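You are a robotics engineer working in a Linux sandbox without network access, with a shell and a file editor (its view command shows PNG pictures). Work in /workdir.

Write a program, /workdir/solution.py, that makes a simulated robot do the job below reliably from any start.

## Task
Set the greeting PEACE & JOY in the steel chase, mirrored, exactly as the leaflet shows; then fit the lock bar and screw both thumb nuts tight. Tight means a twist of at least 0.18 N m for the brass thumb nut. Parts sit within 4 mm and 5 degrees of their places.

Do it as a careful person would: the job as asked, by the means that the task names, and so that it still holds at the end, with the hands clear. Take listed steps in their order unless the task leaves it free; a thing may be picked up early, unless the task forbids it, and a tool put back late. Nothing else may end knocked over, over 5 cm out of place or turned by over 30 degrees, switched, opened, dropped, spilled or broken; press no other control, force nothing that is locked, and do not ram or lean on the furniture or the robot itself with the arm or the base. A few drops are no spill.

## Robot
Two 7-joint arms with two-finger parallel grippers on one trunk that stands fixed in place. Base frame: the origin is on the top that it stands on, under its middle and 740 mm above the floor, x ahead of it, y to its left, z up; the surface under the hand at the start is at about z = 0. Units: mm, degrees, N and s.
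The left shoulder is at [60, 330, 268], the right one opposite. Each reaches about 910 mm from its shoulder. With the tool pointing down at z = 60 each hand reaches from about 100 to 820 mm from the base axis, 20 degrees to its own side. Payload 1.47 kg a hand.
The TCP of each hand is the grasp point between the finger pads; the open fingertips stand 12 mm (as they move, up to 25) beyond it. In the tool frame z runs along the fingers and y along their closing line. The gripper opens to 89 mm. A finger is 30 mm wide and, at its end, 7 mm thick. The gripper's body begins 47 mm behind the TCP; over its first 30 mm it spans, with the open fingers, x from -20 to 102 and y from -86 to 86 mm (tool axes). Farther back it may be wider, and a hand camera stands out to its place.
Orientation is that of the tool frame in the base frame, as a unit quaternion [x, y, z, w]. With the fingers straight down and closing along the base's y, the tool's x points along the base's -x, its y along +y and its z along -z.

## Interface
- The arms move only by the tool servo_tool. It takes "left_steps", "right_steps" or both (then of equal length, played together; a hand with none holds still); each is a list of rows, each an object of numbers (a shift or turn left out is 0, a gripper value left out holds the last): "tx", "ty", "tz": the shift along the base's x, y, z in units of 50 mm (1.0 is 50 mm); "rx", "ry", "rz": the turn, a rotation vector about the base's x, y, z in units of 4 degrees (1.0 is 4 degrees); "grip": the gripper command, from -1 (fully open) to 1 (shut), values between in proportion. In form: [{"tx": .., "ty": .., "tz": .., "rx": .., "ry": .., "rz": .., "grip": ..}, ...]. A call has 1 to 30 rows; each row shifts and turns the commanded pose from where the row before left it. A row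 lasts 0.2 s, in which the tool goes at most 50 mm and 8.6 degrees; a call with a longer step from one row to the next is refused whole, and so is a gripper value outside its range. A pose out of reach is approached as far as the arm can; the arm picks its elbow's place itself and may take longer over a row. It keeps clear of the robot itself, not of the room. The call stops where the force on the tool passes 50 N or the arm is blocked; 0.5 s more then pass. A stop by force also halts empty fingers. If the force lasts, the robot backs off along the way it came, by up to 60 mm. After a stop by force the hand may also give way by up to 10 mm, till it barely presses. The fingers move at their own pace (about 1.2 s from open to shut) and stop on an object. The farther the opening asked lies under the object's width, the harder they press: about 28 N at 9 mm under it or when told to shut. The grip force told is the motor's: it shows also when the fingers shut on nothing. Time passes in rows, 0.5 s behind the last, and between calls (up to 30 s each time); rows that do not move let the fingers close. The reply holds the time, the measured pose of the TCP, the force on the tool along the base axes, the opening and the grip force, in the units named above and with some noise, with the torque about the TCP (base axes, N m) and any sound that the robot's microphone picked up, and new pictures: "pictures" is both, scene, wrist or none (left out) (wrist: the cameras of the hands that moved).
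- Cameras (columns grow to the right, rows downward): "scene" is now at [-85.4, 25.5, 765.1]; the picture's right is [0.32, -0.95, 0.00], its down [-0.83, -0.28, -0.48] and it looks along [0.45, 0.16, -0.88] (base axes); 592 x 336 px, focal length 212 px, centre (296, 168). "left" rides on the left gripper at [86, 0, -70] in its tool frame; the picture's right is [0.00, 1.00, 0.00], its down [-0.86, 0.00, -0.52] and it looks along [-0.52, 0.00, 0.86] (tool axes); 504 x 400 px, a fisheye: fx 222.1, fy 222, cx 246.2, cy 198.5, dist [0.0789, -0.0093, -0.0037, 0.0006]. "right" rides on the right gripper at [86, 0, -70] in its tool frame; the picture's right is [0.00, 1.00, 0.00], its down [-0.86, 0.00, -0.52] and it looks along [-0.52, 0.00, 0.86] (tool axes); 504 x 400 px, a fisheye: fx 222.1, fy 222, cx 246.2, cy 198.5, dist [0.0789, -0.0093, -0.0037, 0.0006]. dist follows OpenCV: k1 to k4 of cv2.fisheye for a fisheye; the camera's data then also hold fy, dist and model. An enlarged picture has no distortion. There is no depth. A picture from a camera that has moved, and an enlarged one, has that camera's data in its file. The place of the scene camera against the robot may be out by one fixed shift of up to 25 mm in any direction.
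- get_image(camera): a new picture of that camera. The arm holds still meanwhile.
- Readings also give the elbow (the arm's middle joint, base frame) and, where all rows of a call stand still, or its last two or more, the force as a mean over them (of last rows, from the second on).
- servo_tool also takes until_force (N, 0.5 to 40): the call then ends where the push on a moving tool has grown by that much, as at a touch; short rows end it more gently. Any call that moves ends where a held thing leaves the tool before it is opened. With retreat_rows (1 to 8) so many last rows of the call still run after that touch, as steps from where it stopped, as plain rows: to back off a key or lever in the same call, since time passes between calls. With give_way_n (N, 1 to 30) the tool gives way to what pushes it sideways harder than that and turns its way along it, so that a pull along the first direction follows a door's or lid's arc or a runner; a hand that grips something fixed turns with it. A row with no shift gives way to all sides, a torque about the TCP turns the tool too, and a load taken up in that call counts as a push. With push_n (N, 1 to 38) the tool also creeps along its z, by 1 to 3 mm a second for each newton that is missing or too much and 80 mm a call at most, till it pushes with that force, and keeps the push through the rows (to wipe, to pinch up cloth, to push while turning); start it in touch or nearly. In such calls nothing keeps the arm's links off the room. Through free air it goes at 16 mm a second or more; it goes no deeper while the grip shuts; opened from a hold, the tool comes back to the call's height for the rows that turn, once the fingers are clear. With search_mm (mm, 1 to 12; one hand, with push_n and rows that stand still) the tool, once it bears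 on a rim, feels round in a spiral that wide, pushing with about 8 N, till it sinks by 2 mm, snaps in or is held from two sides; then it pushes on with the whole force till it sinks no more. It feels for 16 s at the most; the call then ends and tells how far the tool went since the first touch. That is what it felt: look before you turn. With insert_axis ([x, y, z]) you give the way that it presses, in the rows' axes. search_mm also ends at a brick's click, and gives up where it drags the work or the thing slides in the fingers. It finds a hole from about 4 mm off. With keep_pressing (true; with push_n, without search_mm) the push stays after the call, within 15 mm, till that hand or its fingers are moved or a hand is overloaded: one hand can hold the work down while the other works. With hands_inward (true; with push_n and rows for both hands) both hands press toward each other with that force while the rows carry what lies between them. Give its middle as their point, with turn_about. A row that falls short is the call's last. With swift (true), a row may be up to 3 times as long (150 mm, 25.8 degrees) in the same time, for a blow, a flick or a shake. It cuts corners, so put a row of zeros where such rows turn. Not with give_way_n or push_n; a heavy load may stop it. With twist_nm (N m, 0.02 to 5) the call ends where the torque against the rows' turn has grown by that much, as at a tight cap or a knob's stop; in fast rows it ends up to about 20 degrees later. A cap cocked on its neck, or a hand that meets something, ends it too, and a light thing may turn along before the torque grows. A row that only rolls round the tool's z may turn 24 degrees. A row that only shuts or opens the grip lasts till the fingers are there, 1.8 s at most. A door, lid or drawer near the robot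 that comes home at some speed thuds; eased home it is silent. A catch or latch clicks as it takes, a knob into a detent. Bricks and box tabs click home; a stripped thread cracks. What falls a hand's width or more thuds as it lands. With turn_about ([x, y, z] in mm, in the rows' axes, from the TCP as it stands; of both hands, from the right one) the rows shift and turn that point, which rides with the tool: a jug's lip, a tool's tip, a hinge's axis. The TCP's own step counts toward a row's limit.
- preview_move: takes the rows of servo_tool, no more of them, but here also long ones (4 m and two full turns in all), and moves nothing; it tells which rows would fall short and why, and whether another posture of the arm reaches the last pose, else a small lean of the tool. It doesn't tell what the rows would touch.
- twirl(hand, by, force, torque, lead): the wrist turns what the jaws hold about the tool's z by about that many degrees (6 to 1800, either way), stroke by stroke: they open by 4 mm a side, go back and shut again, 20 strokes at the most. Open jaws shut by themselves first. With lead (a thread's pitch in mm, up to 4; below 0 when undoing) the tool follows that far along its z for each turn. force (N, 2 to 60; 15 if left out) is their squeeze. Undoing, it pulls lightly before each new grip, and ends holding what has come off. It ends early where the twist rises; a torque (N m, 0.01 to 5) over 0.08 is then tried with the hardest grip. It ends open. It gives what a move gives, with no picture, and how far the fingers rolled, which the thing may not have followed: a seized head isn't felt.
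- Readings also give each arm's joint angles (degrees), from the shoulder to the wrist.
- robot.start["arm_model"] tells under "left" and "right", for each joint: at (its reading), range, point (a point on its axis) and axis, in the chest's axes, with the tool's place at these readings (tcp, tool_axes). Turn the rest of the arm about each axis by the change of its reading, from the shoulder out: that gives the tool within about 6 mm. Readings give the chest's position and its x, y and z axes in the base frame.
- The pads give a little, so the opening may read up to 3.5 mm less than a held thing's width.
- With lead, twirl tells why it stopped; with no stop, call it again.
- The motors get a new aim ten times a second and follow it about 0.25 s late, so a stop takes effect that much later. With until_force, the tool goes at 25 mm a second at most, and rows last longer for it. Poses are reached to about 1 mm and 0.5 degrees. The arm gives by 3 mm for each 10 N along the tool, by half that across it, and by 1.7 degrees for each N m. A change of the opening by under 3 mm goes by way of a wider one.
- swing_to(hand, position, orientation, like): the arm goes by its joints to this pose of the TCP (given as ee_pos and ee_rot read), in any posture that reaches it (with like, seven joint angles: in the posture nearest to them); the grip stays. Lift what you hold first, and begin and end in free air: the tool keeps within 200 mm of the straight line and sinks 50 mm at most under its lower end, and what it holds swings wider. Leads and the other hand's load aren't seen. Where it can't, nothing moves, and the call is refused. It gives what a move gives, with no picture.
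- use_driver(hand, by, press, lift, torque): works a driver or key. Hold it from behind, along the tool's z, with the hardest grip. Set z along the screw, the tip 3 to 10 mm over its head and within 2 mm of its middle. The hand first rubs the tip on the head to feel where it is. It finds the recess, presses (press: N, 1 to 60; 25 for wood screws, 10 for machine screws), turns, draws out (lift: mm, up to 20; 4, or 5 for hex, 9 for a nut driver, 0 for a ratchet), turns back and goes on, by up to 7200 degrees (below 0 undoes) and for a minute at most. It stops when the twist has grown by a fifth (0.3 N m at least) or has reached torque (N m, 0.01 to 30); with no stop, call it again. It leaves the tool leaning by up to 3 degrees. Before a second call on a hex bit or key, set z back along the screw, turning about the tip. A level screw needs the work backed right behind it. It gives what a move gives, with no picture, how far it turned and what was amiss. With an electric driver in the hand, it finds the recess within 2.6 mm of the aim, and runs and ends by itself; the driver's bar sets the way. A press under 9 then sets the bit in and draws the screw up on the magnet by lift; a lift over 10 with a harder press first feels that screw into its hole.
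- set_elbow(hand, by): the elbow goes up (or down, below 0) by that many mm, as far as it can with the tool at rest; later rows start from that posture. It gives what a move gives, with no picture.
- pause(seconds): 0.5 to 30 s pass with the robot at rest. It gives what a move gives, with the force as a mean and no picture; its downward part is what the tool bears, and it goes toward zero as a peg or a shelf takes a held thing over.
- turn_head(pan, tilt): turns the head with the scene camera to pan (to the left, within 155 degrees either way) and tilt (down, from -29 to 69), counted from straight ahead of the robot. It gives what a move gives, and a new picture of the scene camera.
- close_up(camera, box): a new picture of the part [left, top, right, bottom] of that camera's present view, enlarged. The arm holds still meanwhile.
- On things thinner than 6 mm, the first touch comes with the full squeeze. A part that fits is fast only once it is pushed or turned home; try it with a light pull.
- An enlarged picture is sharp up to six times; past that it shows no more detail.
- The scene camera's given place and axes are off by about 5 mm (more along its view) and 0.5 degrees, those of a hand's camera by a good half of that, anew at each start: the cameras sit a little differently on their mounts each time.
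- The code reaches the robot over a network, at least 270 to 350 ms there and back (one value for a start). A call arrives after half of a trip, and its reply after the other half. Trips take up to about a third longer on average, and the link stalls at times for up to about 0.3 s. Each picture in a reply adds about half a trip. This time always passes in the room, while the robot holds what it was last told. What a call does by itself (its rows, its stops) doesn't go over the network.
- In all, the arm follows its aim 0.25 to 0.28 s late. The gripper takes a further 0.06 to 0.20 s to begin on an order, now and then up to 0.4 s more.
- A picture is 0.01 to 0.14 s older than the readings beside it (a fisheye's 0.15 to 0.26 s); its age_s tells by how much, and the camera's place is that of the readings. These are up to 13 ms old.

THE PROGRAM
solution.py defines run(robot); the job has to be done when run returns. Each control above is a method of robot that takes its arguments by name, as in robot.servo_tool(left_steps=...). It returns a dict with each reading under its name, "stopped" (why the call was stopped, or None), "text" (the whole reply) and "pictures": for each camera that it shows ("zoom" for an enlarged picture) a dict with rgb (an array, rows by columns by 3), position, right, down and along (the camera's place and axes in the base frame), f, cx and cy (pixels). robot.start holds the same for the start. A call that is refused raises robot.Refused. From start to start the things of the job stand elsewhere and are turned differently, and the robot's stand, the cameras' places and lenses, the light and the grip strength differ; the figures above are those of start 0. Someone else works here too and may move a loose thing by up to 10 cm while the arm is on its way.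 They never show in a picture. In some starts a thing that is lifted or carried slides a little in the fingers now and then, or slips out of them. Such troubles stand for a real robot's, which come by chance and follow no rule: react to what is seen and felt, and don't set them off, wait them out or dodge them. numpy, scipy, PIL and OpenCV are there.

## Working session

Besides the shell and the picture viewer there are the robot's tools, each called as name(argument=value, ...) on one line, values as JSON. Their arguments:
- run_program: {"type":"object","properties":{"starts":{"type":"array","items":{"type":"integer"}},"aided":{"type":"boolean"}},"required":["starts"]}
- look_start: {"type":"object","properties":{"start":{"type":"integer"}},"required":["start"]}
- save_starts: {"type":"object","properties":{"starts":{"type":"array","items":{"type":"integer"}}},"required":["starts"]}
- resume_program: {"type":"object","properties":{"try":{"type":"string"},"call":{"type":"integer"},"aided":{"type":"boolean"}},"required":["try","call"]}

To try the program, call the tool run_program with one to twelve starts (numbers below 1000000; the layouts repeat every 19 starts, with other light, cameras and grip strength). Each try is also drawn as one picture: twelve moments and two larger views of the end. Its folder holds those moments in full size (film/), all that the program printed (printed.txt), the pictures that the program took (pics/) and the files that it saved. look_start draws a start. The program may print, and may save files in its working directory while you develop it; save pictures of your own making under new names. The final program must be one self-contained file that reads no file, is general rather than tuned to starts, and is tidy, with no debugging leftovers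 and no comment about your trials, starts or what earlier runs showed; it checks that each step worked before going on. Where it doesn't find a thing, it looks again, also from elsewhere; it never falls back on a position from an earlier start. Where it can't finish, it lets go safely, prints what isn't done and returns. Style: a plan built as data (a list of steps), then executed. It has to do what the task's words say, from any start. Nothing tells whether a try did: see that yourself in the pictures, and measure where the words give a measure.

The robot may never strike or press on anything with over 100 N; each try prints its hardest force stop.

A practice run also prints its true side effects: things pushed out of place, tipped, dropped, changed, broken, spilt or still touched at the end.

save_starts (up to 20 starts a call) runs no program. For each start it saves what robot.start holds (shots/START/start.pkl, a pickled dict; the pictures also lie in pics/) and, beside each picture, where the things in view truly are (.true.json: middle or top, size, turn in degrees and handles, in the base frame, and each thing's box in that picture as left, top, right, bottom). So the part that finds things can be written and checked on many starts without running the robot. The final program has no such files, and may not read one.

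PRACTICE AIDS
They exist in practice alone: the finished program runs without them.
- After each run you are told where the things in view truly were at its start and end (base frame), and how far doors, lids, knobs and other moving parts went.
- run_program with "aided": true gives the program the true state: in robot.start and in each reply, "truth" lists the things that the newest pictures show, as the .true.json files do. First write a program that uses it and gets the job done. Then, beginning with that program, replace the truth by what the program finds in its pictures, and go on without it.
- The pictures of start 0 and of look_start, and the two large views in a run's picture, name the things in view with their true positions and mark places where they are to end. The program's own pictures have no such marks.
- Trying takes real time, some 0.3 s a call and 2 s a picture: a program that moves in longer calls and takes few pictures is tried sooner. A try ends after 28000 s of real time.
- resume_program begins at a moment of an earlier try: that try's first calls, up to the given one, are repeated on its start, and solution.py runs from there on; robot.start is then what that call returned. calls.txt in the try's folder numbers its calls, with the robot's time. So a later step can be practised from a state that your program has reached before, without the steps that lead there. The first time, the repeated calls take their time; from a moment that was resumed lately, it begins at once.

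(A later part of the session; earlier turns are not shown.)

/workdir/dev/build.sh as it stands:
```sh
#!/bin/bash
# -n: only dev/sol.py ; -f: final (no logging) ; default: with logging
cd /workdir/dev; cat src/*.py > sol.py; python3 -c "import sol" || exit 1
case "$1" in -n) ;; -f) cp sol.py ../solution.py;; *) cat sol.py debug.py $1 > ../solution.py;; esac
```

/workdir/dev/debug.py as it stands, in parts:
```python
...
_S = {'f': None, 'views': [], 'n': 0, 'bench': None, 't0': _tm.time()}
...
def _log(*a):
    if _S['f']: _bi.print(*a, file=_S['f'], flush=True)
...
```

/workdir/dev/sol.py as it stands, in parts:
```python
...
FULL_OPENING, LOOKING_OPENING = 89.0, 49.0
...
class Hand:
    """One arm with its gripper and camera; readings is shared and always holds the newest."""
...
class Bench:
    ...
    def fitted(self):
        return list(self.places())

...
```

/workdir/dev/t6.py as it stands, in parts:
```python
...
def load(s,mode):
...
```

```bash
cd /workdir/dev; cat src/50_hand.py src/60_bench.py
```

```text
# ---------------------------------------------------------------------------------------------
# The hands
# ---------------------------------------------------------------------------------------------

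DOWN = frame(pitch=180)   # fingers straight down and closing along y, camera toward -x
FULL_OPENING, LOOKING_OPENING = 89.0, 49.0
WRIST_BEHIND = 247.0
WIDE_BOX, FINGER_BOX = (150, 0, 342, 240), (170, 190, 322, 300)


class Setback(Exception):
    """Something went wrong that another attempt at the step may put right."""


@lru_cache(maxsize=None)
def hand_outline(opening):
    """Points on the hand in the tool frame, and the room that each of them needs."""
    tip, inner = fingertip(opening), opening / 2
    groups = (
        (np.linspace(-15, 15, 7), (inner, inner + 7), (tip, tip - 8, tip - 16), 0.8),
        (np.linspace(-10, 10, 4), (inner + 14,), (tip - 9, tip - 20), 0.0),
        ((-15, 15), (inner + 17, 55 + 0.35 * opening), (-45, -75), 6.0),
        ((-30, 30), (0, 25, 51), (-50, -150), 6.0),
        ((70, 86, 102), (0, 13), (-55, -90), 6.0),
        ((-45, 0, 45), (0, 45), (-170, -230, -290), 10.0),
    )
    rows = np.array([(x, side * y, z, room) for xs, ys, zs, room in groups
                     for x, y, z, side in product(xs, ys, zs, (1, -1))])
    return rows[:, :3], rows[:, 3]


def clearances(poses, opening, boxes, load=None):
    """The room to spare between the boxes and the hand with its load, at each of the poses."""
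    outline, room = hand_outline(round(opening))
    if load:
        outline, room = np.vstack([outline, load.corners()]), np.r_[room, [3.0] * 8]
    points = np.array([transform(pose, outline) for pose in poses])
    return np.min([(box.distance(points) - room).min(axis=1) for box in boxes], axis=0)


def clearance(poses, opening, boxes, load=None):
    return clearances(poses, opening, boxes, load).min()


def backed(pose, by):
    return pose @ frame(z=-by)


def as_row(shift, turn):
    values = np.r_[shift / 50.0, turn / 4.0].tolist()
    return dict(zip(("tx", "ty", "tz", "rx", "ry", "rz"), values))


class Hand:
    """One arm with its gripper and camera; readings is shared and always holds the newest."""

    def __init__(self, robot, side, readings):
        self.robot, self.side, self.readings = robot, side, readings
        self.base = np.array(robot.start["arm_model"][side]["point"][0][:2])
        self.post = Post(self.base)
        self.lens = robot.start["pictures"][side]
        self.mount = np.zeros(6)
        self.offsets = []
        self.load = None   # the part held, posed in the tool frame
        self.load_width = 0.0

    @property
    def pose(self):
        pose = frame(*self.readings[f"{self.side}_ee_pos"])
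        pose[:3, :3] = Rotation.from_quat(self.readings[f"{self.side}_ee_rot"]).as_matrix()
        return pose

    @property
    def opening(self):
        return self.readings[f"{self.side}_gripper_width"]

    @property
    def is_low(self):
        return self.pose[2, 3] < 85

    def call(self, control, **arguments):
        reply = control(**arguments)
        self.readings.update(reply)
        return reply

    def servo(self, rows, **options):
        """Play rows, however many; returns why they were stopped, if they were."""
        for first in range(0, len(rows), 30):
            steps = {f"{self.side}_steps": rows[first:first + 30]}
            stopped = self.call(self.robot.servo_tool, **steps, **options)["stopped"]
            if stopped:
                return stopped
        return ""

    def rows(self, poses, stride, turn_stride=8.5):
        rows = []
        for start, end in zip([self.pose, *poses], poses):
            shift, turn = end[:3, 3] - start[:3, 3], turn_between(start, end)
            count = int(max(np.linalg.norm(shift) / stride, np.linalg.norm(turn) / turn_stride)) + 1
            rows += [as_row(shift / count, turn / count)] * count
        return rows

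    def check_load(self):
        if self.load and self.opening < self.load_width - 5:
            raise Setback(f"the {self.load.kind} slipped out of the fingers")

    def move(self, *poses, stride=48.0):
        """Go through the poses in free air, gently with a load."""
        stopped = self.servo(self.rows(poses, min(stride, 23.0) if self.load else stride))
        self.check_load()
        if "left the tool" in stopped and not self.load:
            stopped = self.servo(self.rows(poses, stride))
        if "blocked" in stopped:
            self.raise_elbow()
        if stopped or np.linalg.norm(self.pose[:3, 3] - poses[-1][:3, 3]) > 12:
            raise Setback(f"the {self.side} hand did not arrive: {stopped or 'out of reach'}")

    def settle(self, pose, within=0.4):
        """Take up what is left of the way to a pose."""
        for _ in range(3):
            if apart(self.pose, pose) > within or abs(self.pose[2, 3] - pose[2, 3]) > 1:
                self.move(pose, stride=10.0)

    def feel(self, pose, force=3.0, stride=2.0):
        """Go slowly toward a pose; True if something was touched on the way."""
        stopped = self.servo(self.rows([pose], stride), until_force=force)
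        self.check_load()
        return bool(stopped)

    def grip(self, opening):
        self.servo([{"grip": float(np.clip(1 - 2 * opening / FULL_OPENING, -1, 1))}])

    def raised(self, pose, by):
        """A pose so much higher, and as much farther out as keeps the hand off its own arm."""
        pose = shifted(pose, (0, 0, by))
        lack = max(5 - clearance([pose], LOOKING_OPENING, [self.post]), 0)
        return shifted(pose, (*lack * unit(pose[:2, 3] - self.base), 0))

    def hover(self, grasp):
        """The pose from which the hand takes a last look before it comes down to a grasp."""
        return self.raised(backed(grasp, 30), 60)

    def way_back(self, pose):
        """The poses by which the fingers leave things on the table: the way they came, then up."""
        return backed(pose, 15), self.raised(backed(pose, 30), 35)

    def draw_back(self):
        """Take the fingers up; toward the arm's own base where the other arm is in the way."""
        if self.is_low:
            clear, above = self.way_back(self.pose)
            if not self.reaches([clear, above]):
                above = shifted(above, (*-25 * unit(self.wrist(above)), 0))
            self.move(clear, above, stride=25)

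    def reaches(self, poses):
        """Whether the arm can go through the poses from where it is."""
        steps = {f"{self.side}_steps": self.rows(poses, np.inf, np.inf)}
        try:
            return "fall short" not in self.robot.preview_move(**steps)["text"]
        except self.robot.Refused:
            return False

    def polar(self, pose):
        """A pose as radius, bearing, height, spin, pitch and roll about the arm's own base.

        Spin is the yaw less the bearing; the wrist can turn to any spin short of a half turn.
        """
        out = pose[:2, 3] - self.base
        yaw, pitch, roll = Rotation.from_matrix((pose @ DOWN)[:3, :3]).as_euler("ZYX", degrees=True)
        spin = wrapped(yaw - heading(out) + 180)
        return np.array([np.linalg.norm(out), heading(out), pose[2, 3], spin, pitch, roll])

    def posed(self, polar):
        radius, bearing, height, spin, pitch, roll = polar
        around = frame(*self.base, height, bearing)
        return around @ frame(radius, 0, 0, spin - 180, pitch, roll) @ DOWN

    def arc(self, corners, fineness=1.0):
        """The poses on the way through polar corners, without the first."""
        poses = []
        for start, end in zip(corners, corners[1:]):
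            radius, bearing, height, spin, pitch, roll = change = end - start
            length = np.linalg.norm([radius, np.radians(bearing) * max(start[0], end[0]), height])
            turn = np.linalg.norm([bearing + spin, pitch, roll])
            count = int(np.ceil(max(length / 44, turn / 7.9) * fineness - 1e-6))
            poses += [self.posed(start + change * (k + 1) / count) for k in range(count)]
        return poses

    def wrist(self, pose):
        return transform(pose, (0, 0, -WRIST_BEHIND))[:2] - self.base

    def wrist_radius(self, pose):
        return float(np.linalg.norm(self.wrist(pose)))

    def cramp(self, pose):
        """Above 1 where the wrist comes too near the body, or too near to being straight.

        The wrist straightens as the fingers point away from the arm's base, the sooner the lower.
        """
        radius = self.wrist_radius(pose)
        outward = np.degrees(np.arcsin(unit(self.wrist(pose)) @ pose[:2, 2]))
        return max(205 / radius, outward / (radius / 30 + max(pose[2, 3] - 30, 0) / 8))

    def elbow_swing(self):
        """How far the elbow has swung out to a side."""
        x, y = unit(self.wrist(self.pose))
        return abs((self.readings[f"{self.side}_elbow"][:2] - self.base) @ (-y, x))

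    def raise_elbow(self):
        self.call(self.robot.set_elbow, hand=self.side, by=200)

    def look(self, box):
        picture = self.robot.close_up(camera=self.side, box=list(box))["pictures"]["zoom"]
        tool = tool_behind(picture)
        self.offsets.append(self.pose[:3, 3] - tool[:3, 3])
        return View(picture, shifted(tool, np.median(self.offsets, axis=0)), self.opening, self.mount)

    def look_at(self, point, radius):
        """An enlarged picture of what lies within a radius of a point."""
        x, y, z = transform(inverse(self.pose @ frame(*CAMERA_AT) @ CAMERA_AXES), point)
        angle = np.arctan2(np.hypot(x, y), z)
        bent = angle * np.polyval([*self.lens["dist"][::-1], 1], angle ** 2)
        middle = (self.lens["cx"], self.lens["cy"]) + self.lens["f"] * bent * unit(np.array([x, y]))
        half = self.lens["f"] * np.arctan2(radius, np.linalg.norm([x, y, z]))
        middle = np.clip(middle, half, np.array(self.lens["rgb"].shape[1::-1]) - half)
        return self.look(np.r_[middle - half, middle + half].tolist())


# ---------------------------------------------------------------------------------------------
# The bench: what lies where, and how the hands get about on it
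# ---------------------------------------------------------------------------------------------

TABLE = ((20, -200), (620, 720))
CARRY = 43.0
TABLE_TOP = Box(frame(), (-2000, -2000, -500), (2000, 2000, 0))

# Places from which the hands look over the table, as x, y, yaw and pitch; one list for each round.
STATION_Z = 230.0
STATIONS = (
    {"right": ((410, 160, 0, -8), (410, -20, 0, -8), (300, 20, -90, 0), (190, -10, -179, 0),
               (170, 150, -179, -8)),
     "left": ((410, 350, -5, -8), (410, 500, 0, -8), (330, 330, -90, 0), (300, 490, -90, 15),
              (280, 320, -180, 0), (180, 520, -180, -8))},
    {"right": ((380, 90, -90, 0), (380, -60, -120, 0), (220, -50, -90, 0), (200, 90, 100, 0),
               (330, 170, 130, 0)),
     "left": ((420, 280, -40, -8), (420, 450, -30, -8), (380, 520, 90, -8), (210, 510, 90, -8),
              (290, 420, -150, -8))},
)
RESTS = {"left": frame(300, 495, 230, -145) @ DOWN, "right": frame(300, -270, 270, -165) @ DOWN}


class Bench:
    def __init__(self, robot):
        self.robot = robot
        readings = dict(robot.start)
        self.hands = [Hand(robot, side, readings) for side in ("right", "left")]
        self.chase = self.leaflet = None
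        self.loose = []           # parts not yet fitted
        self.lost = []            # parts as they were last known, before they fell or were moved
        self.lines = [[], []]     # blocks in the chase
        self.bar = None           # once on the studs
        self.nuts = {}            # by the y of their studs
        self.checked = set()      # what has been found in order
        self.failed_grasps = deque(maxlen=3)
        self.span = (-130.0, 625.0)   # the kit's share of the bench, along y

    # What lies where

    def furniture(self):
        """Boxes for the unknown ground on both sides of the kit and for the leaflet on its easel."""
        boxes = [Box(frame(), (-500, self.span[1], -10), (1000, 2000, 1000)),
                 Box(frame(), (-500, -2000, -10), (1000, self.span[0], 140))]
        if self.leaflet is not None:
            half = LEAFLET_WIDTH / 2 + 8
            sheet = self.leaflet @ frame(pitch=-LEAFLET_SLOPE)
            boxes.append(Box(sheet, (-100, -half, -130), (LEAFLET_LENGTH, half, 3)))
        return boxes

    def places(self):
        """The fitted parts, each with its final place in the chase."""
        places = {block: frame(home_x(line, index), LINE_Y[line], BED_Z)
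                  for line, blocks in enumerate(self.lines) for index, block in enumerate(blocks)}
        if self.bar:
            places[self.bar] = frame(STUD_X, 0, BED_Z)
        return places | {nut: frame(STUD_X, y, BAR_TOP) for y, nut in self.nuts.items()}

    def stud_places(self, kind):
        """Where in the chase a part may have come to hang on free studs."""
        return {"bar": [frame(STUD_X, 0, z) for z in (BED_Z, BAR_TOP)],
                "nut": [frame(STUD_X, y, THREAD_Z) for y in STUD_Y if y not in self.nuts]}.get(kind, [])

    def fitted(self):
        return list(self.places())

    def missing(self):
        kit = Counter([*LINES[0], *LINES[1], "bar", "nut", "nut"])
        return list((kit - Counter(part.kind for part in self.loose + self.fitted())).elements())

    def things(self, *but):
        """Boxes for the chase and the parts."""
        parts = [self.chase, *self.fitted(), *self.loose]
        return [box for part in parts if part and part not in but for box in part.boxes()]

    def obstacles(self, *but):
        return [*self.furniture(), *(hand.post for hand in self.hands), *self.things(*but)]

    def in_chase(self, part):
        return inverse(self.chase.pose) @ part.pose

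    def put_chase(self, pose):
        """Enter a new pose of the chase, and with it of all that is fitted in it."""
        for part in self.fitted():
            part.pose = pose @ self.in_chase(part)
        self.chase = Part("chase", pose)

    def sits(self, part, place):
        """Whether a part is well within the tolerance of a place in the chase."""
        error = inverse(place) @ self.in_chase(part)
        turn = wrapped(yaw_of(error), part.shape.period) if part.shape.period else 0
        return apart(error, frame()) < 3.0 and abs(error[2, 3]) < 4.5 and abs(turn) < 3.5 and lean_of(error) < 5

    def enter(self, part):
        """Record a part that has been seen: as fitted if it sits where it is due, else as loose."""
        x, y, z = self.in_chase(part)[:3, 3]
        line = int(y < 0)
        blocks, index = self.lines[line], len(self.lines[line])
        if LINES[line][index:index + 1] == (part.kind,):
            short = np.clip(x - home_x(line, index), 0, leeway(line, index))
            if self.sits(part, frame(home_x(line, index) + short, LINE_Y[line], BED_Z)):
                for earlier, block in enumerate(blocks):
                    pushed = min(self.in_chase(block)[0, 3], home_x(line, earlier) + short)
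                    block.pose = self.chase.pose @ frame(pushed, LINE_Y[line], BED_Z)
                blocks.append(part)
        elif part.kind == "bar" and self.sits(part, frame(STUD_X, 0, np.clip(z, BED_Z, BAR_TOP + 2))):
            self.bar, part.pose = part, self.chase.pose @ frame(STUD_X, 0, BED_Z)
        elif part.kind == "nut" and self.bar:
            if self.sits(part, frame(STUD_X, STUD_Y[line], np.clip(z, BAR_TOP, THREAD_Z))):
                self.nuts[STUD_Y[line]] = part
        if part.stands_on_table:
            part.pose = frame(*part.middle[:2], 0, yaw_of(part.pose))
        if part not in self.fitted():
            self.loose.append(part)

    def lose(self, part):
        """Record that a part is not where it was; in a line, nor are those behind it trusted."""
        gone = [part]
        for blocks in self.lines:
            if part in blocks:
                gone, blocks[:] = blocks[blocks.index(part):], blocks[:blocks.index(part)]
        self.loose = [other for other in self.loose if other is not part]
        self.bar = None if self.bar is part else self.bar
        self.nuts = {y: nut for y, nut in self.nuts.items() if nut is not part}
        self.lost += gone

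    # Getting about

    def strain(self, hand, pose):
        """How near a pose is to the limits of an arm's reach; above 1 it is out of reach."""
        other = min(arm.wrist_radius(pose) for arm in self.hands if arm is not hand)
        spin = abs(hand.polar(pose)[3])
        return max(hand.cramp(pose), hand.wrist_radius(pose) / 690, 190 / other, spin / 168)

    def routes(self, hand, start, end):
        """Polar corners of clear ways between two poses, the plainest first."""
        boxes = self.obstacles()
        room = min(clearance([start, end], hand.opening, boxes, hand.load) - 0.5, 2.0)
        most_cramp = max(hand.cramp(start), hand.cramp(end), 0.955) + 0.015
        first, last = hand.polar(start), hand.polar(end)
        leans = (1, 0) if abs(np.r_[first[4:], last[4:]]).max() > 10 else (1,)
        for rise, radius, lean, turn in product((0, 40, 130), (None, 380, 290, 230), leans, range(3)):
            out, back = (corner * (1, 1, 1, 1, lean, lean) for corner in (first, last))
            if radius:
                out[0] = back[0] = radius
            if rise:
                out[2] = back[2] = max(first[2], last[2]) + rise - 39
            turned = ([], [np.r_[out[:3], back[3:]]], [np.r_[back[:3], out[3:]]])[turn]
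            corners = [first, out, *turned, back, last]
            poses = [start, *hand.arc(corners)]
            if (max(map(hand.cramp, poses)) < most_cramp
                    and clearance(poses, hand.opening, [TABLE_TOP, *boxes], hand.load) > room):
                yield corners

    def go(self, hand, end):
        """Take a hand to a pose by a clear way within its reach; False if there is none."""
        for corners in islice(self.routes(hand, hand.pose, end), 10):
            if hand.reaches([*hand.arc(corners, 0.3), end]):
                poses = np.array(hand.arc(corners) or [end])
                for stretch in np.array_split(poses, np.ceil(len(poses) / 8)):
                    hand.move(*stretch)
                    if hand.elbow_swing() > 70:
                        hand.raise_elbow()
                return True
        return False

    def travel(self, hand, end):
        if not self.go(hand, end):
            raise Setback(f"the {hand.side} hand has no clear way to where it is needed")

    def is_resting(self, hand):
        return np.linalg.norm(hand.pose[:3, 3] - RESTS[hand.side][:3, 3]) < 15

    def make_way(self, hand=None):
        """Send all hands but this one to their rests."""
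        for other in self.hands:
            if other is not hand and not self.is_resting(other):
                other.draw_back()
                self.travel(other, RESTS[other.side])

    def viewpoints(self, point, height):
        """Bring a hand to where its camera looks down on a point, each time from another side."""
        boxes, used = self.obstacles(), []
        options = [(hand, frame(*point[:2], height + back, yaw) @ frame(-back) @ DOWN, back)
                   for hand, yaw, back in product(self.hands, range(0, 360, 20), (0, 50, 100))]
        options = [(hand, pose, back) for hand, pose, back in options
                   if self.strain(hand, pose) < 0.93 and clearance([pose], LOOKING_OPENING, boxes) > 0]

        def trouble(option):
            hand, pose, back = option
            return 3 * back + abs(hand.polar(pose) - hand.polar(hand.pose))[3] + 350 * self.is_resting(hand)

        while options:
            options.sort(key=trouble)
            hand, pose, _ = options.pop(0)
            if all(np.linalg.norm(turn_between(pose, other)) > 75 for other in used):
                self.make_way(hand)
                hand.draw_back()
                hand.grip(LOOKING_OPENING)
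                if self.go(hand, pose):
                    used.append(pose)
                    yield hand

    # Finding things

    def tour(self, stations):
        """Pictures of the table from each station, and of each hand's fingers."""
        table, fingers = {}, {}
        for hand in self.hands:
            self.make_way(hand)
            hand.grip(LOOKING_OPENING)
            table[hand] = []
            for x, y, yaw, pitch in stations[hand.side]:
                self.travel(hand, frame(x, y, STATION_Z, yaw, pitch) @ DOWN)
                table[hand].append(hand.look(WIDE_BOX))
                if self.chase is None and hand not in fingers:
                    hand.mount[:] = 0
                    view = hand.look(FINGER_BOX)
                    if calibrate(view):
                        fingers[hand] = view
        return table, fingers

    def survey(self, stations):
        """Look the whole table over and enter the chase and the parts that stand on the table."""
        table, fingers = self.tour(stations)
        views = sum(table.values(), [])
        chase = next(find_by_outline(views, "chase", TABLE, 0.5), None)
        if chase is None:
            return views
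        for hand, view in fingers.items():
            calibrate(view, table[hand], chase.pose)
        self.put_chase(fit(views, chase.shape, chase.pose)[0])
        self.checked.add("chase")
        leaflet = find_leaflet(views, ((380, -250), (640, 700)))
        self.leaflet = self.leaflet if leaflet is None else leaflet
        for part in self.take_stock(views, TABLE, AGREED):
            self.lose(part)
        return views

    def take_stock(self, views, area, least):
        """Enter the parts that stand in an area; returns the known ones that should show but don't."""
        unseen = [part for part in self.loose
                  if any(view.shows(part.corners(), view.fingers).all() for view in views)
                  and not self.sees(views, part, least=least)]
        for part in find_parts(views, area, self.things(*unseen)):
            if self.sees(views, part, least=least):
                for moved in [other for other in unseen if other.kind == part.kind][:1]:
                    unseen.remove(moved)
                    self.lose(moved)
                self.recognise(part)
        return unseen

    def recognise(self, part):
        """Enter a part that has turned up; of its like poses it takes the one that it had."""
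        known = [lost for lost in self.lost if lost.kind == part.kind]
        if known:
            self.lost.remove(known[0])
        beside_chase = self.chase.pose @ frame(yaw=90 if part.kind == "bar" else 0)
        part.align_with(known[0].pose if known else beside_chase)
        self.enter(part)
        right, left = (50, 75) if known else (80, 130)   # the kit was laid out with room round it
        self.span = min(self.span[0], part.middle[1] - right), max(self.span[1], part.middle[1] + left)

    def seek(self, lost):
        """Look for a part round where it was last: at whatever shows there, then at that place."""
        points = []
        for hand in islice(self.viewpoints(lost.middle, STATION_Z), 1):
            wide, area = [hand.look(WIDE_BOX)], around(lost.middle, 170)
            points = [part.middle for part in find_parts(wide, area, self.things()) if part.kind == lost.kind]
            points += find_warm_spots(wide, area, self.obstacles())
        return any(self.inspect(lost, np.r_[point[:2], 15]) for point in (*points, lost.middle))

    def inspect(self, lost, point):
        """Look at a point from three sides; True if the lost part lies there, in whatever way."""
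        wanted = self.missing().count(lost.kind)
        views = [hand.look_at(point, 115) for hand in islice(self.viewpoints(point, 135), 3)]
        if not views:
            return False
        self.take_stock(views, around(point, 100), CONVINCING)
        if self.missing().count(lost.kind) < wanted:
            return True
        guesses = [lost, *(Part(lost.kind, self.chase.pose @ place) for place in self.stud_places(lost.kind))]
        pose = next((guess.pose for guess in guesses if self.sees(views, guess, FREE, CONVINCING)), None)
        if pose is None and len(views) > 1:
            pose = find_fallen(views, lost.kind, point, [box for box in self.things() if box.distance(point) < 150])
        if pose is not None:
            self.recognise(Part(lost.kind, pose))
        return pose is not None

    def forme(self):
        """The shape of the chase together with the glyphs that stand in it."""
        edges = [self.chase.shape.edges]
        for block in (*self.lines[0], *self.lines[1]):
            edges.append(block.shape.edges[block.shape.edges[:, 2] >= BLOCK_HEIGHT])
            edges[-1][:, :3] += self.in_chase(block)[:3, 3]
        return replace(self.chase.shape, edges=np.vstack(edges))

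    def track_chase(self, view, hiders=()):
        """Correct the chase's pose; False if it is not where it was."""
        hiders = [*hiders, *(box.at(frame(z=-1)) for box in self.things(self.chase))]
        shapes = [self.forme()] + ([] if "lines" in self.checked else [self.chase.shape, SHADED_CHASE])
        pose, agreement = max((fit([view], shape, self.chase.pose, hiders=hiders) for shape in shapes),
                              key=lambda found: found[1])
        if agreement > AGREED:
            self.put_chase(pose)
        return agreement > AGREED or (agreement > 0.33 and apart(pose, self.chase.pose) < 1.5)

    def sees(self, views, part, freedoms=LEVEL, least=AGREED):
        """Whether a part is about where it is known to be; if so its pose is corrected."""
        pose, agreement = fit(views, part.shape, part.pose, freedoms, hiders=self.things(part))
        if agreement > least:
            part.pose = pose
        return agreement > least
```

```bash
cd /workdir/dev; cat src/70_handling.py src/80_job.py
```

```text
# ---------------------------------------------------------------------------------------------
# Handling: choosing a hand and a grip, picking up and putting down
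# ---------------------------------------------------------------------------------------------

STEEPEST_LEAN = 63.0


@dataclass(eq=False)
class Grip:
    pose: np.ndarray   # of the tool in the part's frame
    width: float
    play: float = 9.0
    margin: float = 1.5   # the least room round the fingers as they reach for the part
    awkwardness: float = 0.0

    @property
    def opening(self):
        return self.width + self.play


def fitting_grips(kind):
    """Grips with which a part can be put into the chase.

    The fingers stay above the rails and behind the face with which a block meets its neighbour.
    They point straight down; for a chase too near the arm for that, they lean toward its open end.
    """
    if kind == "bar":
        width, back, tips, yaws = BAR_SIZE[0], 0.0, 4.5, (90, 270)
    elif kind == "nut":
        width, back, tips, yaws = NUT_SIZE[0], 0.0, 14.5, range(0, 360, 30)
    else:
        width, back, tips, yaws = BLOCK_LENGTH, 18 - WIDTHS[kind] / 2, 11.0, (0, 180)
    ends = [(frame(back, 0, tips), 0.0)]
    if kind in WIDTHS:
        ends.append((frame(8, 0, tips - 0.5, pitch=22) @ frame(-15), 1.0))
    return [Grip(end @ frame(0, 0, fingertip(width), yaw) @ DOWN, width, awkwardness=awkwardness)
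            for (end, awkwardness), yaw in product(ends, yaws)]


def pad_areas(shape, fingertips):
    """How many square millimetres of a pad lie on a shape, for each pose of the fingertips."""
    patches = list(product(np.arange(-12, 13, 3), [0], np.arange(-2.75, -11, -1.5)))
    points = np.array([transform(pose, patches) for pose in fingertips])
    return 4.5 * np.any([solid.distance(points) < 0 for solid in shape.solids], axis=0).sum(axis=1)


def fetching_grips(part, stance, boxes=()):
    """For each lean of the hand, its best grip to take a part as it lies and stand it in a stance."""
    shape, grips = part.shape, []
    boxes = [TABLE_TOP, *(box for box in boxes if box.distance(part.middle) < 140)]
    backs = (0, 4, -4, 8, -8) + ((12, -12, 16, -16) if shape.period else ())
    offsets = np.array(list(product(backs, [0], np.arange(6, -6.1, -1.5))))
    pinches = np.array([frame(*offset) for offset in offsets])
    weakness = abs(offsets[:, 0]) / 15 + (offsets[:, 2] - 6) ** 2 / 100
    for square, pitch in product(SQUARE_TURNS, (0, 15, -15, 30, -30, 45)):
        turn, across = square @ frame(pitch=pitch), abs(square[:3, 1]).round()
        width = across @ shape.size
        leans = [lean_of(pose @ turn @ DOWN) for pose in (part.pose, stance)]
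        if width > 60 or max(leans) > STEEPEST_LEAN:
            continue
        centre = np.where(across, shape.middle, shape.core)
        tools = frame(*centre) @ turn @ pinches @ frame(z=-fingertip(width))
        shut = np.minimum(clearances(stance @ tools, width, [TABLE_TOP]),
                          clearances(part.pose @ tools, width, boxes))
        shut[pad_areas(shape, frame(*centre) @ turn @ pinches) < 20] = -np.inf
        for play in (9.0, 5.0) if shut.max() > 0.3 else ():
            room = np.min([shut, *(clearances(backed(part.pose @ tools, by), width + play, boxes)
                                   for by in (0, 15))], axis=0)
            costs = np.where(room > 0.3, weakness + np.maximum(2.5 - room, 0) / 2, np.inf)
            if costs.min() < np.inf:
                awkwardness = sum(leans) / 40 + costs.min() + (9 - play) / 4
                grips.append(Grip(tools[costs.argmin()], width, play, 0.0, awkwardness))
                break
    return grips


def effort(bench, hand, part, grip, poses, margin=-0.1):
    """How hard it is for a hand to come down to a part's poses; infinite if it cannot."""
    tools = [pose @ grip.pose for pose in poses]
    worst = max(bench.strain(hand, tool) for tool in tools)
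    if worst > 1:
        return np.inf
    approach = [tools[0], backed(tools[0], 26), *hand.way_back(tools[0]), hand.hover(tools[0])]
    room = clearance(approach, grip.opening, bench.obstacles(part))
    return worst + max(4 - room, 0) / 10 if room > margin else np.inf


def has_failed(bench, grasp):
    """Whether the fingers were lately sent to the same places in vain."""
    differences = (inverse(failed) @ grasp for failed in bench.failed_grasps)
    return any(np.linalg.norm(change[:3, 3]) < 3 and abs(change.diagonal()).min() > 0.98
               for change in differences)


def choose(bench, parts, grips, ways):
    """One of the parts, a hand, a grip and the first way (poses for the part) they can manage."""
    holds = [(effort(bench, hand, part, grip, [part.pose], grip.margin) + grip.awkwardness, part, hand, grip)
             for part, hand, grip in product(parts, bench.hands, grips)
             if not has_failed(bench, part.pose @ grip.pose)]
    for cost, part, hand, grip in sorted(holds, key=lambda hold: hold[0]):
        if cost == np.inf:
            break
        grasp = part.pose @ grip.pose
        lifted = hand.raised(grasp, CARRY)
        for way in islice((way for way in ways if effort(bench, hand, part, grip, way) < np.inf), 12):
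            bench.make_way(hand)
            there = next(bench.routes(hand, hand.pose, hand.hover(grasp)), None)
            picking = there and [*hand.arc(there, 0.2), backed(grasp, 26), grasp, lifted]
            if not (picking and hand.reaches(picking)):
                break
            tools = [pose @ grip.pose for pose in way]
            onward = next(bench.routes(hand, lifted, shifted(tools[0], (0, 0, CARRY))), None)
            if onward and hand.reaches([*picking, *hand.arc(onward, 0.2), *tools, *hand.way_back(tools[-1])]):
                return part, hand, grip, way
    return None


def confirm(bench, hand, part, freedoms=LEVEL):
    """Make sure that a part is where it is thought to be, and measure its pose."""
    if not bench.sees([hand.look_at(part.middle, 40 + max(part.shape.size) / 2)], part, freedoms):
        bench.lose(part)
        raise Setback(f"the {part.kind} is not where it should be")


def reach_for(bench, hand, part, grip):
    """Bring the open fingers round a part. The grasp counts as failed till the part is lifted."""
    bench.failed_grasps.append(part.pose @ grip.pose)
    bench.travel(hand, hand.hover(part.pose @ grip.pose))
    hand.grip(grip.opening)
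    confirm(bench, hand, part)
    grasp = part.pose @ grip.pose
    hand.move(backed(grasp, 26), stride=25)
    hand.settle(backed(grasp, 24), within=0.8)
    touched = hand.feel(grasp, stride=4)
    if touched and transform(inverse(grasp), hand.pose[:3, 3])[2] < -2:
        bench.lose(part)
        raise Setback(f"the fingers met something beside the {part.kind}")
    confirm(bench, hand, part)


def pick(bench, hand, part, grip):
    reach_for(bench, hand, part, grip)
    hand.grip(0)
    if abs(hand.opening - grip.width + 1) > 3.5:
        hand.grip(max(grip.opening, hand.opening + 6))
        bench.lose(part)
        raise Setback(f"the {part.kind} is not squarely between the fingers")
    bench.loose.remove(part)
    hand.load, hand.load_width = Part(part.kind, inverse(hand.pose) @ part.pose), hand.opening
    lifted = hand.raised(hand.pose, CARRY)
    if not part.stands_on_table and hand.feel(shifted(hand.pose, (0, 0, 25)), force=10, stride=3):
        bench.lose(release(hand))
        raise Setback(f"the {part.kind} is caught on something")
    bench.failed_grasps.clear()
    hand.move(lifted, stride=15)


def release(hand):
    """Let go of the load; returns the part as it was held."""
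    part, hand.load = Part(hand.load.kind, hand.pose @ hand.load.pose), None
    hand.grip(hand.load_width + 9)
    return part


def leave(bench, hand, rest, freedoms=LEVEL):
    """Let go of the load at or over a resting pose, draw back, and record where it has stayed."""
    part = release(hand)
    part.pose = shifted(rest, (*(part.pose - rest)[:2, 3], 0))
    hand.draw_back()
    confirm(bench, hand, part, freedoms)
    bench.enter(part)
    return part


def put_down(bench, hand, poses):
    """Stand the load on the table in the first pose to which there is a way; returns the part."""
    for pose in poses:
        if bench.go(hand, shifted(pose, (0, 0, CARRY)) @ inverse(hand.load.pose)):
            hand.move(shifted(pose, (0, 0, 20)) @ inverse(hand.load.pose), stride=10)
            if not hand.feel(shifted(pose, (0, 0, 5)) @ inverse(hand.load.pose), stride=2.5):
                hand.feel(shifted(pose, (0, 0, -1)) @ inverse(hand.load.pose), stride=1)
            return leave(bench, hand, pose)
    raise Setback(f"there is no clear way to put the {hand.load.kind} down")


def stances(part):
    """The poses in which a part can rest on the table at the origin, upright first."""
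    poses = [face @ frame(*-part.shape.middle) for face in FACES_DOWN]
    return [shifted(pose, (0, 0, -Part(part.kind, pose).corners()[:, 2].min())) for pose in poses]


def free_poses(bench, part, stance):
    """Poses for a part in a stance on the table with room round it, the handiest first."""
    xs, ys = np.arange(140, 460, 15.0), np.arange(bench.span[0] + 80, bench.span[1] - 115, 15.0)
    points = np.array(list(product(xs, ys, [5.0])))
    room = np.min([box.distance(points) for box in bench.obstacles(part)], axis=0)
    room -= np.hypot(*part.shape.size[:2]) / 2
    order = np.argsort(np.linalg.norm(points - part.middle, axis=1) - 15 * np.minimum(room, 25))
    yaw, spots = turn_between(stance, part.pose)[2], []
    for point in points[order][room[order] > 8]:
        if all(np.linalg.norm(point - spot) > 35 for spot in spots):
            spots.append(point)
    return [frame(x, y, 0, yaw + turn) @ stance
            for x, y, _ in spots for turn in (0, 60, -60, 120, -120, 180)]


def move_aside(bench, part, stance, next_holds):
    """Stand a part in a free place where it can be taken with one of the next holds (hand, grip).

    Returns the part in its new place, or None if neither hand can do that.
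    """
    def suits(pose):
        return any(effort(bench, hand, part, grip, [pose]) < 0.92 for hand, grip in next_holds)

    grips = [grip for grip in fetching_grips(part, stance, bench.obstacles(part))
             if any(bench.strain(hand, part.pose @ grip.pose) <= 1 for hand in bench.hands)]
    poses = islice(filter(suits, free_poses(bench, part, stance)), 90)
    choice = grips and choose(bench, [part], grips, [[pose] for pose in poses])
    if not choice:
        return None
    _, hand, grip, (pose,) = choice
    pick(bench, hand, part, grip)
    return put_down(bench, hand, [pose])


def bring(bench, kind, ways_in_chase):
    """Take up a part and hold it over the chase; returns the hand and the way it can go on."""
    grips = fitting_grips(kind)
    ways = [[bench.chase.pose @ pose for pose in way] for way in ways_in_chase]
    for moves_left in (2, 1, 0):
        parts = [part for part in bench.loose if part.kind == kind]
        choice = choose(bench, parts, grips, ways)
        if choice:
            break
        holds = [(hand, grip) for hand, grip in product(bench.hands, grips)
                 if any(effort(bench, hand, None, grip, way) < np.inf for way in ways)]
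        if not (moves_left and any(move_aside(bench, part, frame(), holds) for part in parts)):
            raise Setback(f"neither hand can bring the {kind} to its place")
    part, hand, grip, way = choice
    way = [inverse(bench.chase.pose) @ pose for pose in way]
    pick(bench, hand, part, grip)
    above = bench.chase.pose @ shifted(way[0], (0, 0, CARRY - way[0][2, 3]))
    bench.travel(hand, above @ grip.pose)
    view = hand.look_at(above[:3, 3], 85)
    held, agreement = fit_held(view, hand.load)
    if agreement < AGREED:
        raise Setback(f"the {kind} has shifted in the fingers")
    hand.load.pose = held
    if not bench.track_chase(view, Part(kind, view.tool @ held).boxes()):
        bench.checked.discard("chase")
        raise Setback("the chase is not where it was")
    tools = [bench.chase.pose @ pose @ inverse(held) for pose in way]
    too_low = max((way[0] @ grip.pose)[2, 3] - tools[0][2, 3], 0)
    tools = [shifted(tool, (0, 0, too_low)) for tool in tools]
    room = clearance(tools[:1], grip.width, bench.obstacles())
    if lean_of(held @ grip.pose) > 6 or too_low > 4.5 or room < -1.5:
        raise Setback(f"the {kind} has slid too far in the fingers")
    return hand, tools


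def empty_hand(bench, hand):
    """Put down what a hand still holds, or record that it has lost it."""
    if hand.opening < hand.load_width - 5:
        return bench.lose(release(hand))
    part = Part(hand.load.kind, hand.pose @ hand.load.pose)
    hand.move(shifted(hand.pose, (0, 0, max(CARRY - part.corners()[:, 2].min(), 0))), stride=10)
    grip = Grip(inverse(hand.load.pose), hand.opening)
    stance = max(stances(part), key=lambda pose: pose[2, :3] @ part.pose[2, :3])
    poses = (pose for pose in free_poses(bench, part, stance)
             if effort(bench, hand, part, grip, [pose]) < 0.95)
    put_down(bench, hand, islice(poses, 8))


# ---------------------------------------------------------------------------------------------
# The job
# ---------------------------------------------------------------------------------------------

NUT_TORQUE, THREAD_PITCH = 0.3, 1.0
MOST_ATTEMPTS = 10   # at one step, while the job gets no further


def empty_hands(bench):
    for hand in bench.hands:
        if hand.load:
            empty_hand(bench, hand)
        hand.draw_back()


def find_things(bench):
    """Look for lost parts where they were last; failing that, look the whole table over."""
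    def all_found():
        return "chase" in bench.checked and not bench.missing()

    for part in list(bench.lost) if "chase" in bench.checked else ():
        if part.kind in bench.missing():
            bench.seek(part)
    for stations in STATIONS:
        if not all_found():
            views = bench.survey(stations)
    if "chase" in bench.checked and bench.missing():
        for spot in find_warm_spots(views, TABLE, bench.obstacles()):
            for kind in set(bench.missing()):
                bench.inspect(Part(kind, frame(*spot)), spot)
    if not all_found():
        raise Setback("not found: " + ", ".join(bench.missing() if "chase" in bench.checked else ["chase"]))
    bench.lost = []


def fallen_parts(bench):
    return [part for part in bench.loose if not part.stands_on_table]


def stand_up_fallen(bench):
    """Bring a fallen part onto the table upright, or to where it can be turned up; then look anew."""
    for part in sorted(fallen_parts(bench), key=lambda part: -part.middle[2]):
        for stance in stances(part):
            grips = [grip for goal in stances(part) if lean_of(goal) < lean_of(stance) - 45
                     for grip in fetching_grips(Part(part.kind, stance), goal)]
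            holds = list(product(bench.hands, grips if lean_of(stance) > 45 else fitting_grips(part.kind)))
            moved = move_aside(bench, part, stance, holds)
            if moved:
                return bench.lose(moved)
    for part in fallen_parts(bench):
        bench.lose(part)
    raise Setback("neither hand can get at it")


def insert(hand, seat, rim):
    """Lower the hand to a seat that lies rim below a narrow mouth; True if it gets there.

    Where it bears on the rim, it feels round for the mouth.
    """
    def to_go():
        return hand.pose[2, 3] - seat[2, 3]

    def lower(force):
        hand.feel(shifted(hand.pose, (0, 0, -to_go())), force, stride=1.2)

    above = shifted(seat, (0, 0, rim + 3))
    hand.move(above, stride=10)
    hand.settle(above, within=0.35)
    if hand.feel(seat, stride=1.2) and to_go() > 1:
        lower(force=8)
    for width in (3, 5):
        if to_go() > 2.5:
            hand.servo([{}] * 3, push_n=6, search_mm=width, insert_axis=[0, 0, -1])
            hand.check_load()
            hand.move(shifted(hand.pose, (0, 0, 2)), stride=2)
            lower(force=3)
    return to_go() <= 2.5


def put_in(bench, kind, ways, rim):
    """Bring a part and lower it into the chase; returns the hand and the last pose of its way."""
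    hand, tools = bring(bench, kind, ways)
    if not insert(hand, tools[0], rim):
        raise Setback(f"the {kind} does not go in")
    return hand, tools[-1]


def leave_in_chase(bench, hand, height, freedoms=UPRIGHT):
    part = leave(bench, hand, bench.chase.pose @ frame(z=height), freedoms)
    if part in bench.loose:
        bench.lose(part)
        raise Setback(f"the {part.kind} does not sit in its place")


def set_block(bench, line, index):
    """Lower a block into its channel behind the others and slide them all toward the wall.

    Where the hand cannot reach that far it only makes room for the next block, which pushes on.
    """
    kind, blocks = LINES[line][index], bench.lines[line]
    home, spare = home_x(line, index), leeway(line, index)
    short = bench.in_chase(blocks[-1])[0, 3] - home_x(line, index - 1) if blocks else 0
    ways = [[frame(home + x, LINE_Y[line], BED_Z + 0.5) for x in (max(stop, short) + 3.5, stop)]
            for stop in np.linspace(0, spare, int(np.ceil(spare / 15)) + 1)]
    hand, stop = put_in(bench, kind, ways, RAIL_Z - BED_Z - 0.5)
    along = bench.chase.pose[:3, 0]
    for force in (5, 6, 7):
        to_go = (hand.pose[:3, 3] - stop[:3, 3]) @ along
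        if to_go > 0.7 or force == 5:
            hand.feel(shifted(hand.pose, -(to_go + 0.7) * along), force, stride=2)
    leave_in_chase(bench, hand, BED_Z, LEVEL)


def fit_bar(bench):
    """Thread the bar on the studs as far as the fingers can follow it beside the type."""
    hand, _ = put_in(bench, "bar", [[frame(STUD_X, 0, STUD_Z - 7.5)]], 7.5)
    leave_in_chase(bench, hand, BED_Z)


def hand_for(bench, part, grips):
    """A hand and a grip with which to work on a fitted part."""
    choice = choose(bench, [part], grips, [[part.pose]])
    if not choice:
        bench.failed_grasps.clear()
        raise Setback(f"neither hand can get at the {part.kind}")
    return choice[1:3]


def press_bar(bench):
    """Work the bar down the studs with the shut fingers, and feel that it lies on the bed."""
    bar, tips = bench.bar, BAR_SIZE[2] + fingertip(0)
    hand, grip = hand_for(bench, bar, [Grip(frame(5, 0, tips, yaw) @ DOWN, 0, 0) for yaw in (90, 270)])
    home = bar.pose @ grip.pose
    bench.travel(hand, backed(home, 60))
    hand.grip(0)
    if not insert(hand, home, BAR_SIZE[2] + 3):
        bar.pose = shifted(bar.pose, (0, 0, hand.pose[2, 3] - home[2, 3]))
        bench.bar, bench.loose = None, [*bench.loose, bar]
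        raise Setback("the bar sticks on the studs")
    if not hand.feel(backed(home, -6), force=5, stride=1.2):
        bench.lose(bar)
        raise Setback("the bar is not under the fingers")
    hand.draw_back()
    bench.checked.add(bar)


def start_nut(bench, stud_y):
    ways = [[frame(STUD_X, stud_y, THREAD_Z, yaw)] for yaw in range(0, 360, 90)]
    hand, _ = put_in(bench, "nut", ways, STUD_Z - THREAD_Z)
    hand.servo([{}] * 3, push_n=5)
    leave_in_chase(bench, hand, THREAD_Z)


def tighten_nut(bench, stud_y):
    """Turn a nut down onto the bar till it takes the torque, centring on it anew for each bout."""
    nut = bench.nuts[stud_y]
    hand, grip = hand_for(bench, nut, fitting_grips("nut"))
    reach_for(bench, hand, nut, grip)
    for _ in range(6):
        height = max(nut.pose[2, 3], BAR_TOP + 2) + grip.pose[2, 3]
        hand.settle(frame(*nut.pose[:2, 3], height, yaw_of(hand.pose @ DOWN)) @ DOWN, within=0.6)
        reply = hand.call(bench.robot.twirl, hand=hand.side, by=1800, torque=NUT_TORQUE, lead=THREAD_PITCH)
        confirm(bench, hand, nut, UPRIGHT)
        if "torque asked for" in (reply["stopped"] or "") and nut.pose[2, 3] < BAR_TOP + 2:
            hand.draw_back()
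            return bench.checked.add(nut)
    raise Setback("the nut does not get tight on the bar")


def proof(bench, name):
    """Check that every fitted part sits in its place, from other sides too if there is doubt."""
    doubtful = bench.places()
    for hand in islice(bench.viewpoints(bench.chase.middle, STATION_Z - 20), 3):
        view = hand.look_at(bench.chase.middle, 150)
        if not bench.track_chase(view):
            bench.checked.discard("chase")
            raise Setback("the chase is not where it was")
        for part, place in list(doubtful.items()):
            part.pose = bench.chase.pose @ place
            if bench.sees([view], part) and bench.sits(part, place):
                del doubtful[part]
        if not doubtful:
            return bench.checked.add(name)
    for part in doubtful:
        if part not in bench.lost:
            bench.lose(part)
    raise Setback("out of place: " + ", ".join(part.kind for part in doubtful))


@dataclass(frozen=True)
class Step:
    title: str
    action: Callable     # works on the step, or raises Setback
    is_done: Callable


def build_plan():
    """The steps in their order. The first three come due again whenever something goes wrong."""
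    def checked(what):
        return lambda bench: what in bench.checked

    def block_step(line, index):
        return Step(f"set {LINES[line][index]} as block {index + 1} of line {line + 1}",
                    lambda bench: set_block(bench, line, index),
                    lambda bench: len(bench.lines[line]) > index)

    def nut_steps(name, y):
        return [Step(f"put the {name} thumb nut on its stud", lambda bench: start_nut(bench, y),
                     lambda bench: y in bench.nuts),
                Step(f"screw the {name} thumb nut tight", lambda bench: tighten_nut(bench, y),
                     lambda bench: bench.nuts.get(y) in bench.checked)]

    return [
        Step("have the hands empty and up", empty_hands,
             lambda bench: not any(hand.load or hand.is_low for hand in bench.hands)),
        Step("find the chase and all parts", find_things,
             lambda bench: "chase" in bench.checked and not bench.missing()),
        Step("stand up what has fallen", stand_up_fallen, lambda bench: not fallen_parts(bench)),
        *(block_step(line, index) for line, kinds in enumerate(LINES) for index in range(len(kinds))),
        Step("check both lines", lambda bench: proof(bench, "lines"), checked("lines")),
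        Step("put the lock bar on the studs", fit_bar, lambda bench: bench.bar is not None),
        Step("press the lock bar down", press_bar, lambda bench: bench.bar in bench.checked),
        *nut_steps("upper", STUD_Y[0]),
        *nut_steps("lower", STUD_Y[1]),
        Step("check the locked forme", lambda bench: proof(bench, "forme"), checked("forme")),
        Step("take the hands clear", Bench.make_way, lambda bench: all(map(bench.is_resting, bench.hands))),
    ]


def carry_out(bench, step):
    try:
        step.action(bench)
    except (Setback, bench.robot.Refused) as setback:
        print(f"{step.title}: {setback}")


def let_go(bench):
    """Lower any load till it rests on something, open the fingers and take the hands clear."""
    for hand in bench.hands:
        if hand.load:
            hand.load = None
            hand.feel(shifted(hand.pose, (0, 0, -hand.pose[2, 3])), stride=4)
            hand.grip(hand.opening + 9)
    bench.make_way()


def run(robot):
    bench, plan, attempts = Bench(robot), build_plan(), Counter()
    while max(attempts.values(), default=0) < MOST_ATTEMPTS:
        step = next((step for step in plan if not step.is_done(bench)), None)
        if step is None:
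            print("Done: the greeting is set and locked.")
            return
        attempts[step, len(bench.fitted())] += 1
        carry_out(bench, step)
    carry_out(bench, plan[0])
    carry_out(bench, Step("let go", let_go, None))
    print("Not done:", "; ".join(step.title for step in plan if not step.is_done(bench)))
```

```bash
cd /workdir/dev; cat debug.py; cat > x7.py <<'EOF'

# practice only: let go of some parts while carrying them
_S['quiet'] = True
_S['cap'] = 3000
_rng = np.random.default_rng()
_bring, _pick, _servo = bring, pick, Hand.servo
_D = dict(due=None, last=None)
def bring(bench, kind, ways):
    key = (kind, len(bench.fitted()))
    _D['arm'] = _D['last'] != key and _rng.random() < (0.7 if kind in ('bar', 'nut') else 0.4 if kind == 'spacer' else 0.12); _D['last'] = key
    try: return _bring(bench, kind, ways)
    finally: _D['arm'] = False; _D['due'] = None
def pick(bench, hand, part, grip):
    _pick(bench, hand, part, grip)
    if _D.get('arm'): _D['due'] = True; _D['arm'] = False
def _servo2(self, rows, **k):
    if _D['due'] and self.load and not k and (len(rows) < 6 or _rng.random() < 0.75):
        _D['due'] = None
        cut = int(len(rows) * _rng.random() ** 0.6)
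        g = float(1 - 2 * (self.load_width + 3) / FULL_OPENING)
        rows = [dict(r) for r in rows[:cut + 1]]
        rows[max(0, cut - _rng.integers(4))]['grip'] = g
        _servo(self, rows + [{}, {}])
        _log('INJECTED DROP', self.load.kind)
        self.readings[f"{self.side}_gripper_width"] = 0.0
        return 'the held thing left the tool'
    return _servo(self, rows, **k)
Hand.servo = _servo2
EOF
./build.sh x7.py; ls /workdir; ls /workdir/runs 2>/dev/null | tail -5
```

```text
# ==== development logging ====
import pickle as _pk, builtins as _bi, time as _tm, traceback as _tb
np.set_printoptions(suppress=True, linewidth=200, precision=1)
_S = {'f': None, 'views': [], 'n': 0, 'bench': None, 't0': _tm.time()}
import warnings as _w; _w.simplefilter('ignore', UserWarning)
def _log(*a):
    if _S['f']: _bi.print(*a, file=_S['f'], flush=True)
def _p(T, tool=False):
    e = Rotation.from_matrix((T @ DOWN if tool else T)[:3, :3]).as_euler('ZYX', degrees=True)
    return '(%.1f %.1f %.1f|%.1f %.1f %.1f)' % (*T[:3, 3], *e)
def print(*a):
    if not _S.get('quiet') or 'one:' in a[0]: _bi.print('#%d' % _S['n'], *[str(x)[:130] for x in a])
    _log('PRINT', *a)
class _Rob:
    def __init__(s, r): s.r = r; s.start = r.start; s.Refused = r.Refused
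    def __getattr__(s, name):
        def f(**k):
            if _S['n'] > _S.get('cap', 1600) or _tm.time() - _S['t0'] > _S.get('secs', 2700): raise SystemExit('capped')
            try: rep = getattr(s.r, name)(**k)
            except s.Refused as e:
                _S['n'] += 1; _log('#%d' % _S['n'], name, 'REFUSED', e); raise
            _S['n'] += 1
            h = k.get('hand') or k.get('camera') or ('left' if 'left_steps' in k else 'right')
            extra = [l for l in rep['text'].split('\n') if not l.startswith(('left_', 'right_', 'time', 'chest', 'head pan', 'stops so far', 'left joints', 'right joints'))]
            opts = {a: (len(b) if a.endswith('steps') else b) for a, b in k.items() if a not in ('box', 'hand', 'camera')}
            if name == 'close_up':
                _S['truth'] = rep.get('truth'); return rep
            if name == 'preview_move':
                if 'fall short' in rep['text']: _log('#%d' % _S['n'], '  preview', opts, ' '.join(extra)[:260])
                return rep
            if h + '_ee_pos' in rep:
                T = frame(*rep[h + '_ee_pos']); T[:3, :3] = Rotation.from_quat(rep[h + '_ee_rot']).as_matrix()
                b = _S['bench']; hd = [x for x in b.hands if x.side == h][0]
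                rel = 'load ' + _p(inverse(b.chase.pose) @ T @ hd.load.pose) if hd.load else ''
                who = [fr.name for fr in _tb.extract_stack()[:-1] if fr.name not in ('call', 'servo', 'w')][-2:]
                _log('#%d' % _S['n'], 't%.0f' % rep['time'], h[0].upper(), '.'.join(who), list(opts.values()), _p(T, True), rel, 'w', rep[h + '_gripper_width'], 'F', rep[h + '_ft_force'],
                     'J3 %.0f' % rep[h + '_joint angles'][2], 'EY %.0f' % rep[h + '_elbow'][1], 'STOP ' + str(rep['stopped']).split('; the commanded')[0].replace('the force on the tool changed by as much as was asked','touch') if rep['stopped'] else '', ' | '.join(e for e in extra if str(rep['stopped']) not in e))
            return rep
        return f
_look = Hand.look
def _look2(self, box):
    v = _look(self, box); v.n = _S['n']
    _S['views'].append(dict(n=v.n, truth=_S.get('truth'), side=self.side, tool=v.tool, opening=v.opening, f=v.focal, c=v.centre, mount=v.mount, load=self.load and (self.load.kind, self.load.pose.copy()),
        chase=_S['bench'].chase and _S['bench'].chase.pose, fitted=[(p.kind, p.pose) for p in _S['bench'].fitted()], loose=[(p.kind, p.pose) for p in _S['bench'].loose],
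        jpg=cv2.imencode('.jpg', v.rgb.astype(np.uint8), [cv2.IMWRITE_JPEG_QUALITY, 97, cv2.IMWRITE_JPEG_SAMPLING_FACTOR, cv2.IMWRITE_JPEG_SAMPLING_FACTOR_444])[1]))
    return v
Hand.look = _look2
_fit = fit
def fit(views, shape, pose, *a, **k):
    r = _fit(views, shape, pose, *a, **k)
    who = _tb.extract_stack()[-2].name
    if _S['f'] and views and not who.startswith(('find_', '<', 'best_fit', 'resting')):
        _log('   v%d' % views[0].n, who, [n for n, s in SHAPES.items() if s is shape], _p(r[0]), 'd', _p(inverse(pose) @ r[0]), 'a %.2f' % r[1],
             'in chase ' + _p(inverse(_S['bench'].chase.pose) @ r[0]) if _S['bench'].chase and r[0][2, 3] > 5 else '')
    return r
_fit_held = fit_held
def fit_held(view, load):
    r = _fit_held(view, load)
    _log('   v%d' % view.n, 'fit_held', load.kind, 'd', _p(inverse(load.pose) @ r[0]), 'a %.2f' % r[1])
    return r
_find_fallen = find_fallen
def find_fallen(views, kind, point, boxes):
    r = _find_fallen(views, kind, point, boxes)
    _S['views'][-1]['fallen'] = dict(ns=[v.n for v in views], kind=kind, point=point, boxes=[(b.pose, b.low, b.high) for b in boxes], result=r)
    _log('   FALLEN', [v.n for v in views], kind, point, r is not None and (_p(r), 'lean %.0f' % lean_of(r), 'in chase', _p(inverse(_S['bench'].chase.pose) @ r)))
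    return r
_carry_out = carry_out
def carry_out(bench, step):
    _S['bench'] = bench; _log('==', step.title, 'cpu %.0f' % _tm.process_time())
    return _carry_out(bench, step)
_run = run
def run(robot):
    _S['f'] = open('out.txt', 'w')
    try: _run(_Rob(robot))
    except SystemExit: _bi.print('capped')
    finally: _pk.dump(_S['views'], open('views.pkl', 'wb'))
dev
pics
runs
shots
solution.py
start0
022_start22
023_start22
024_start48
024_start50
024_start51
```

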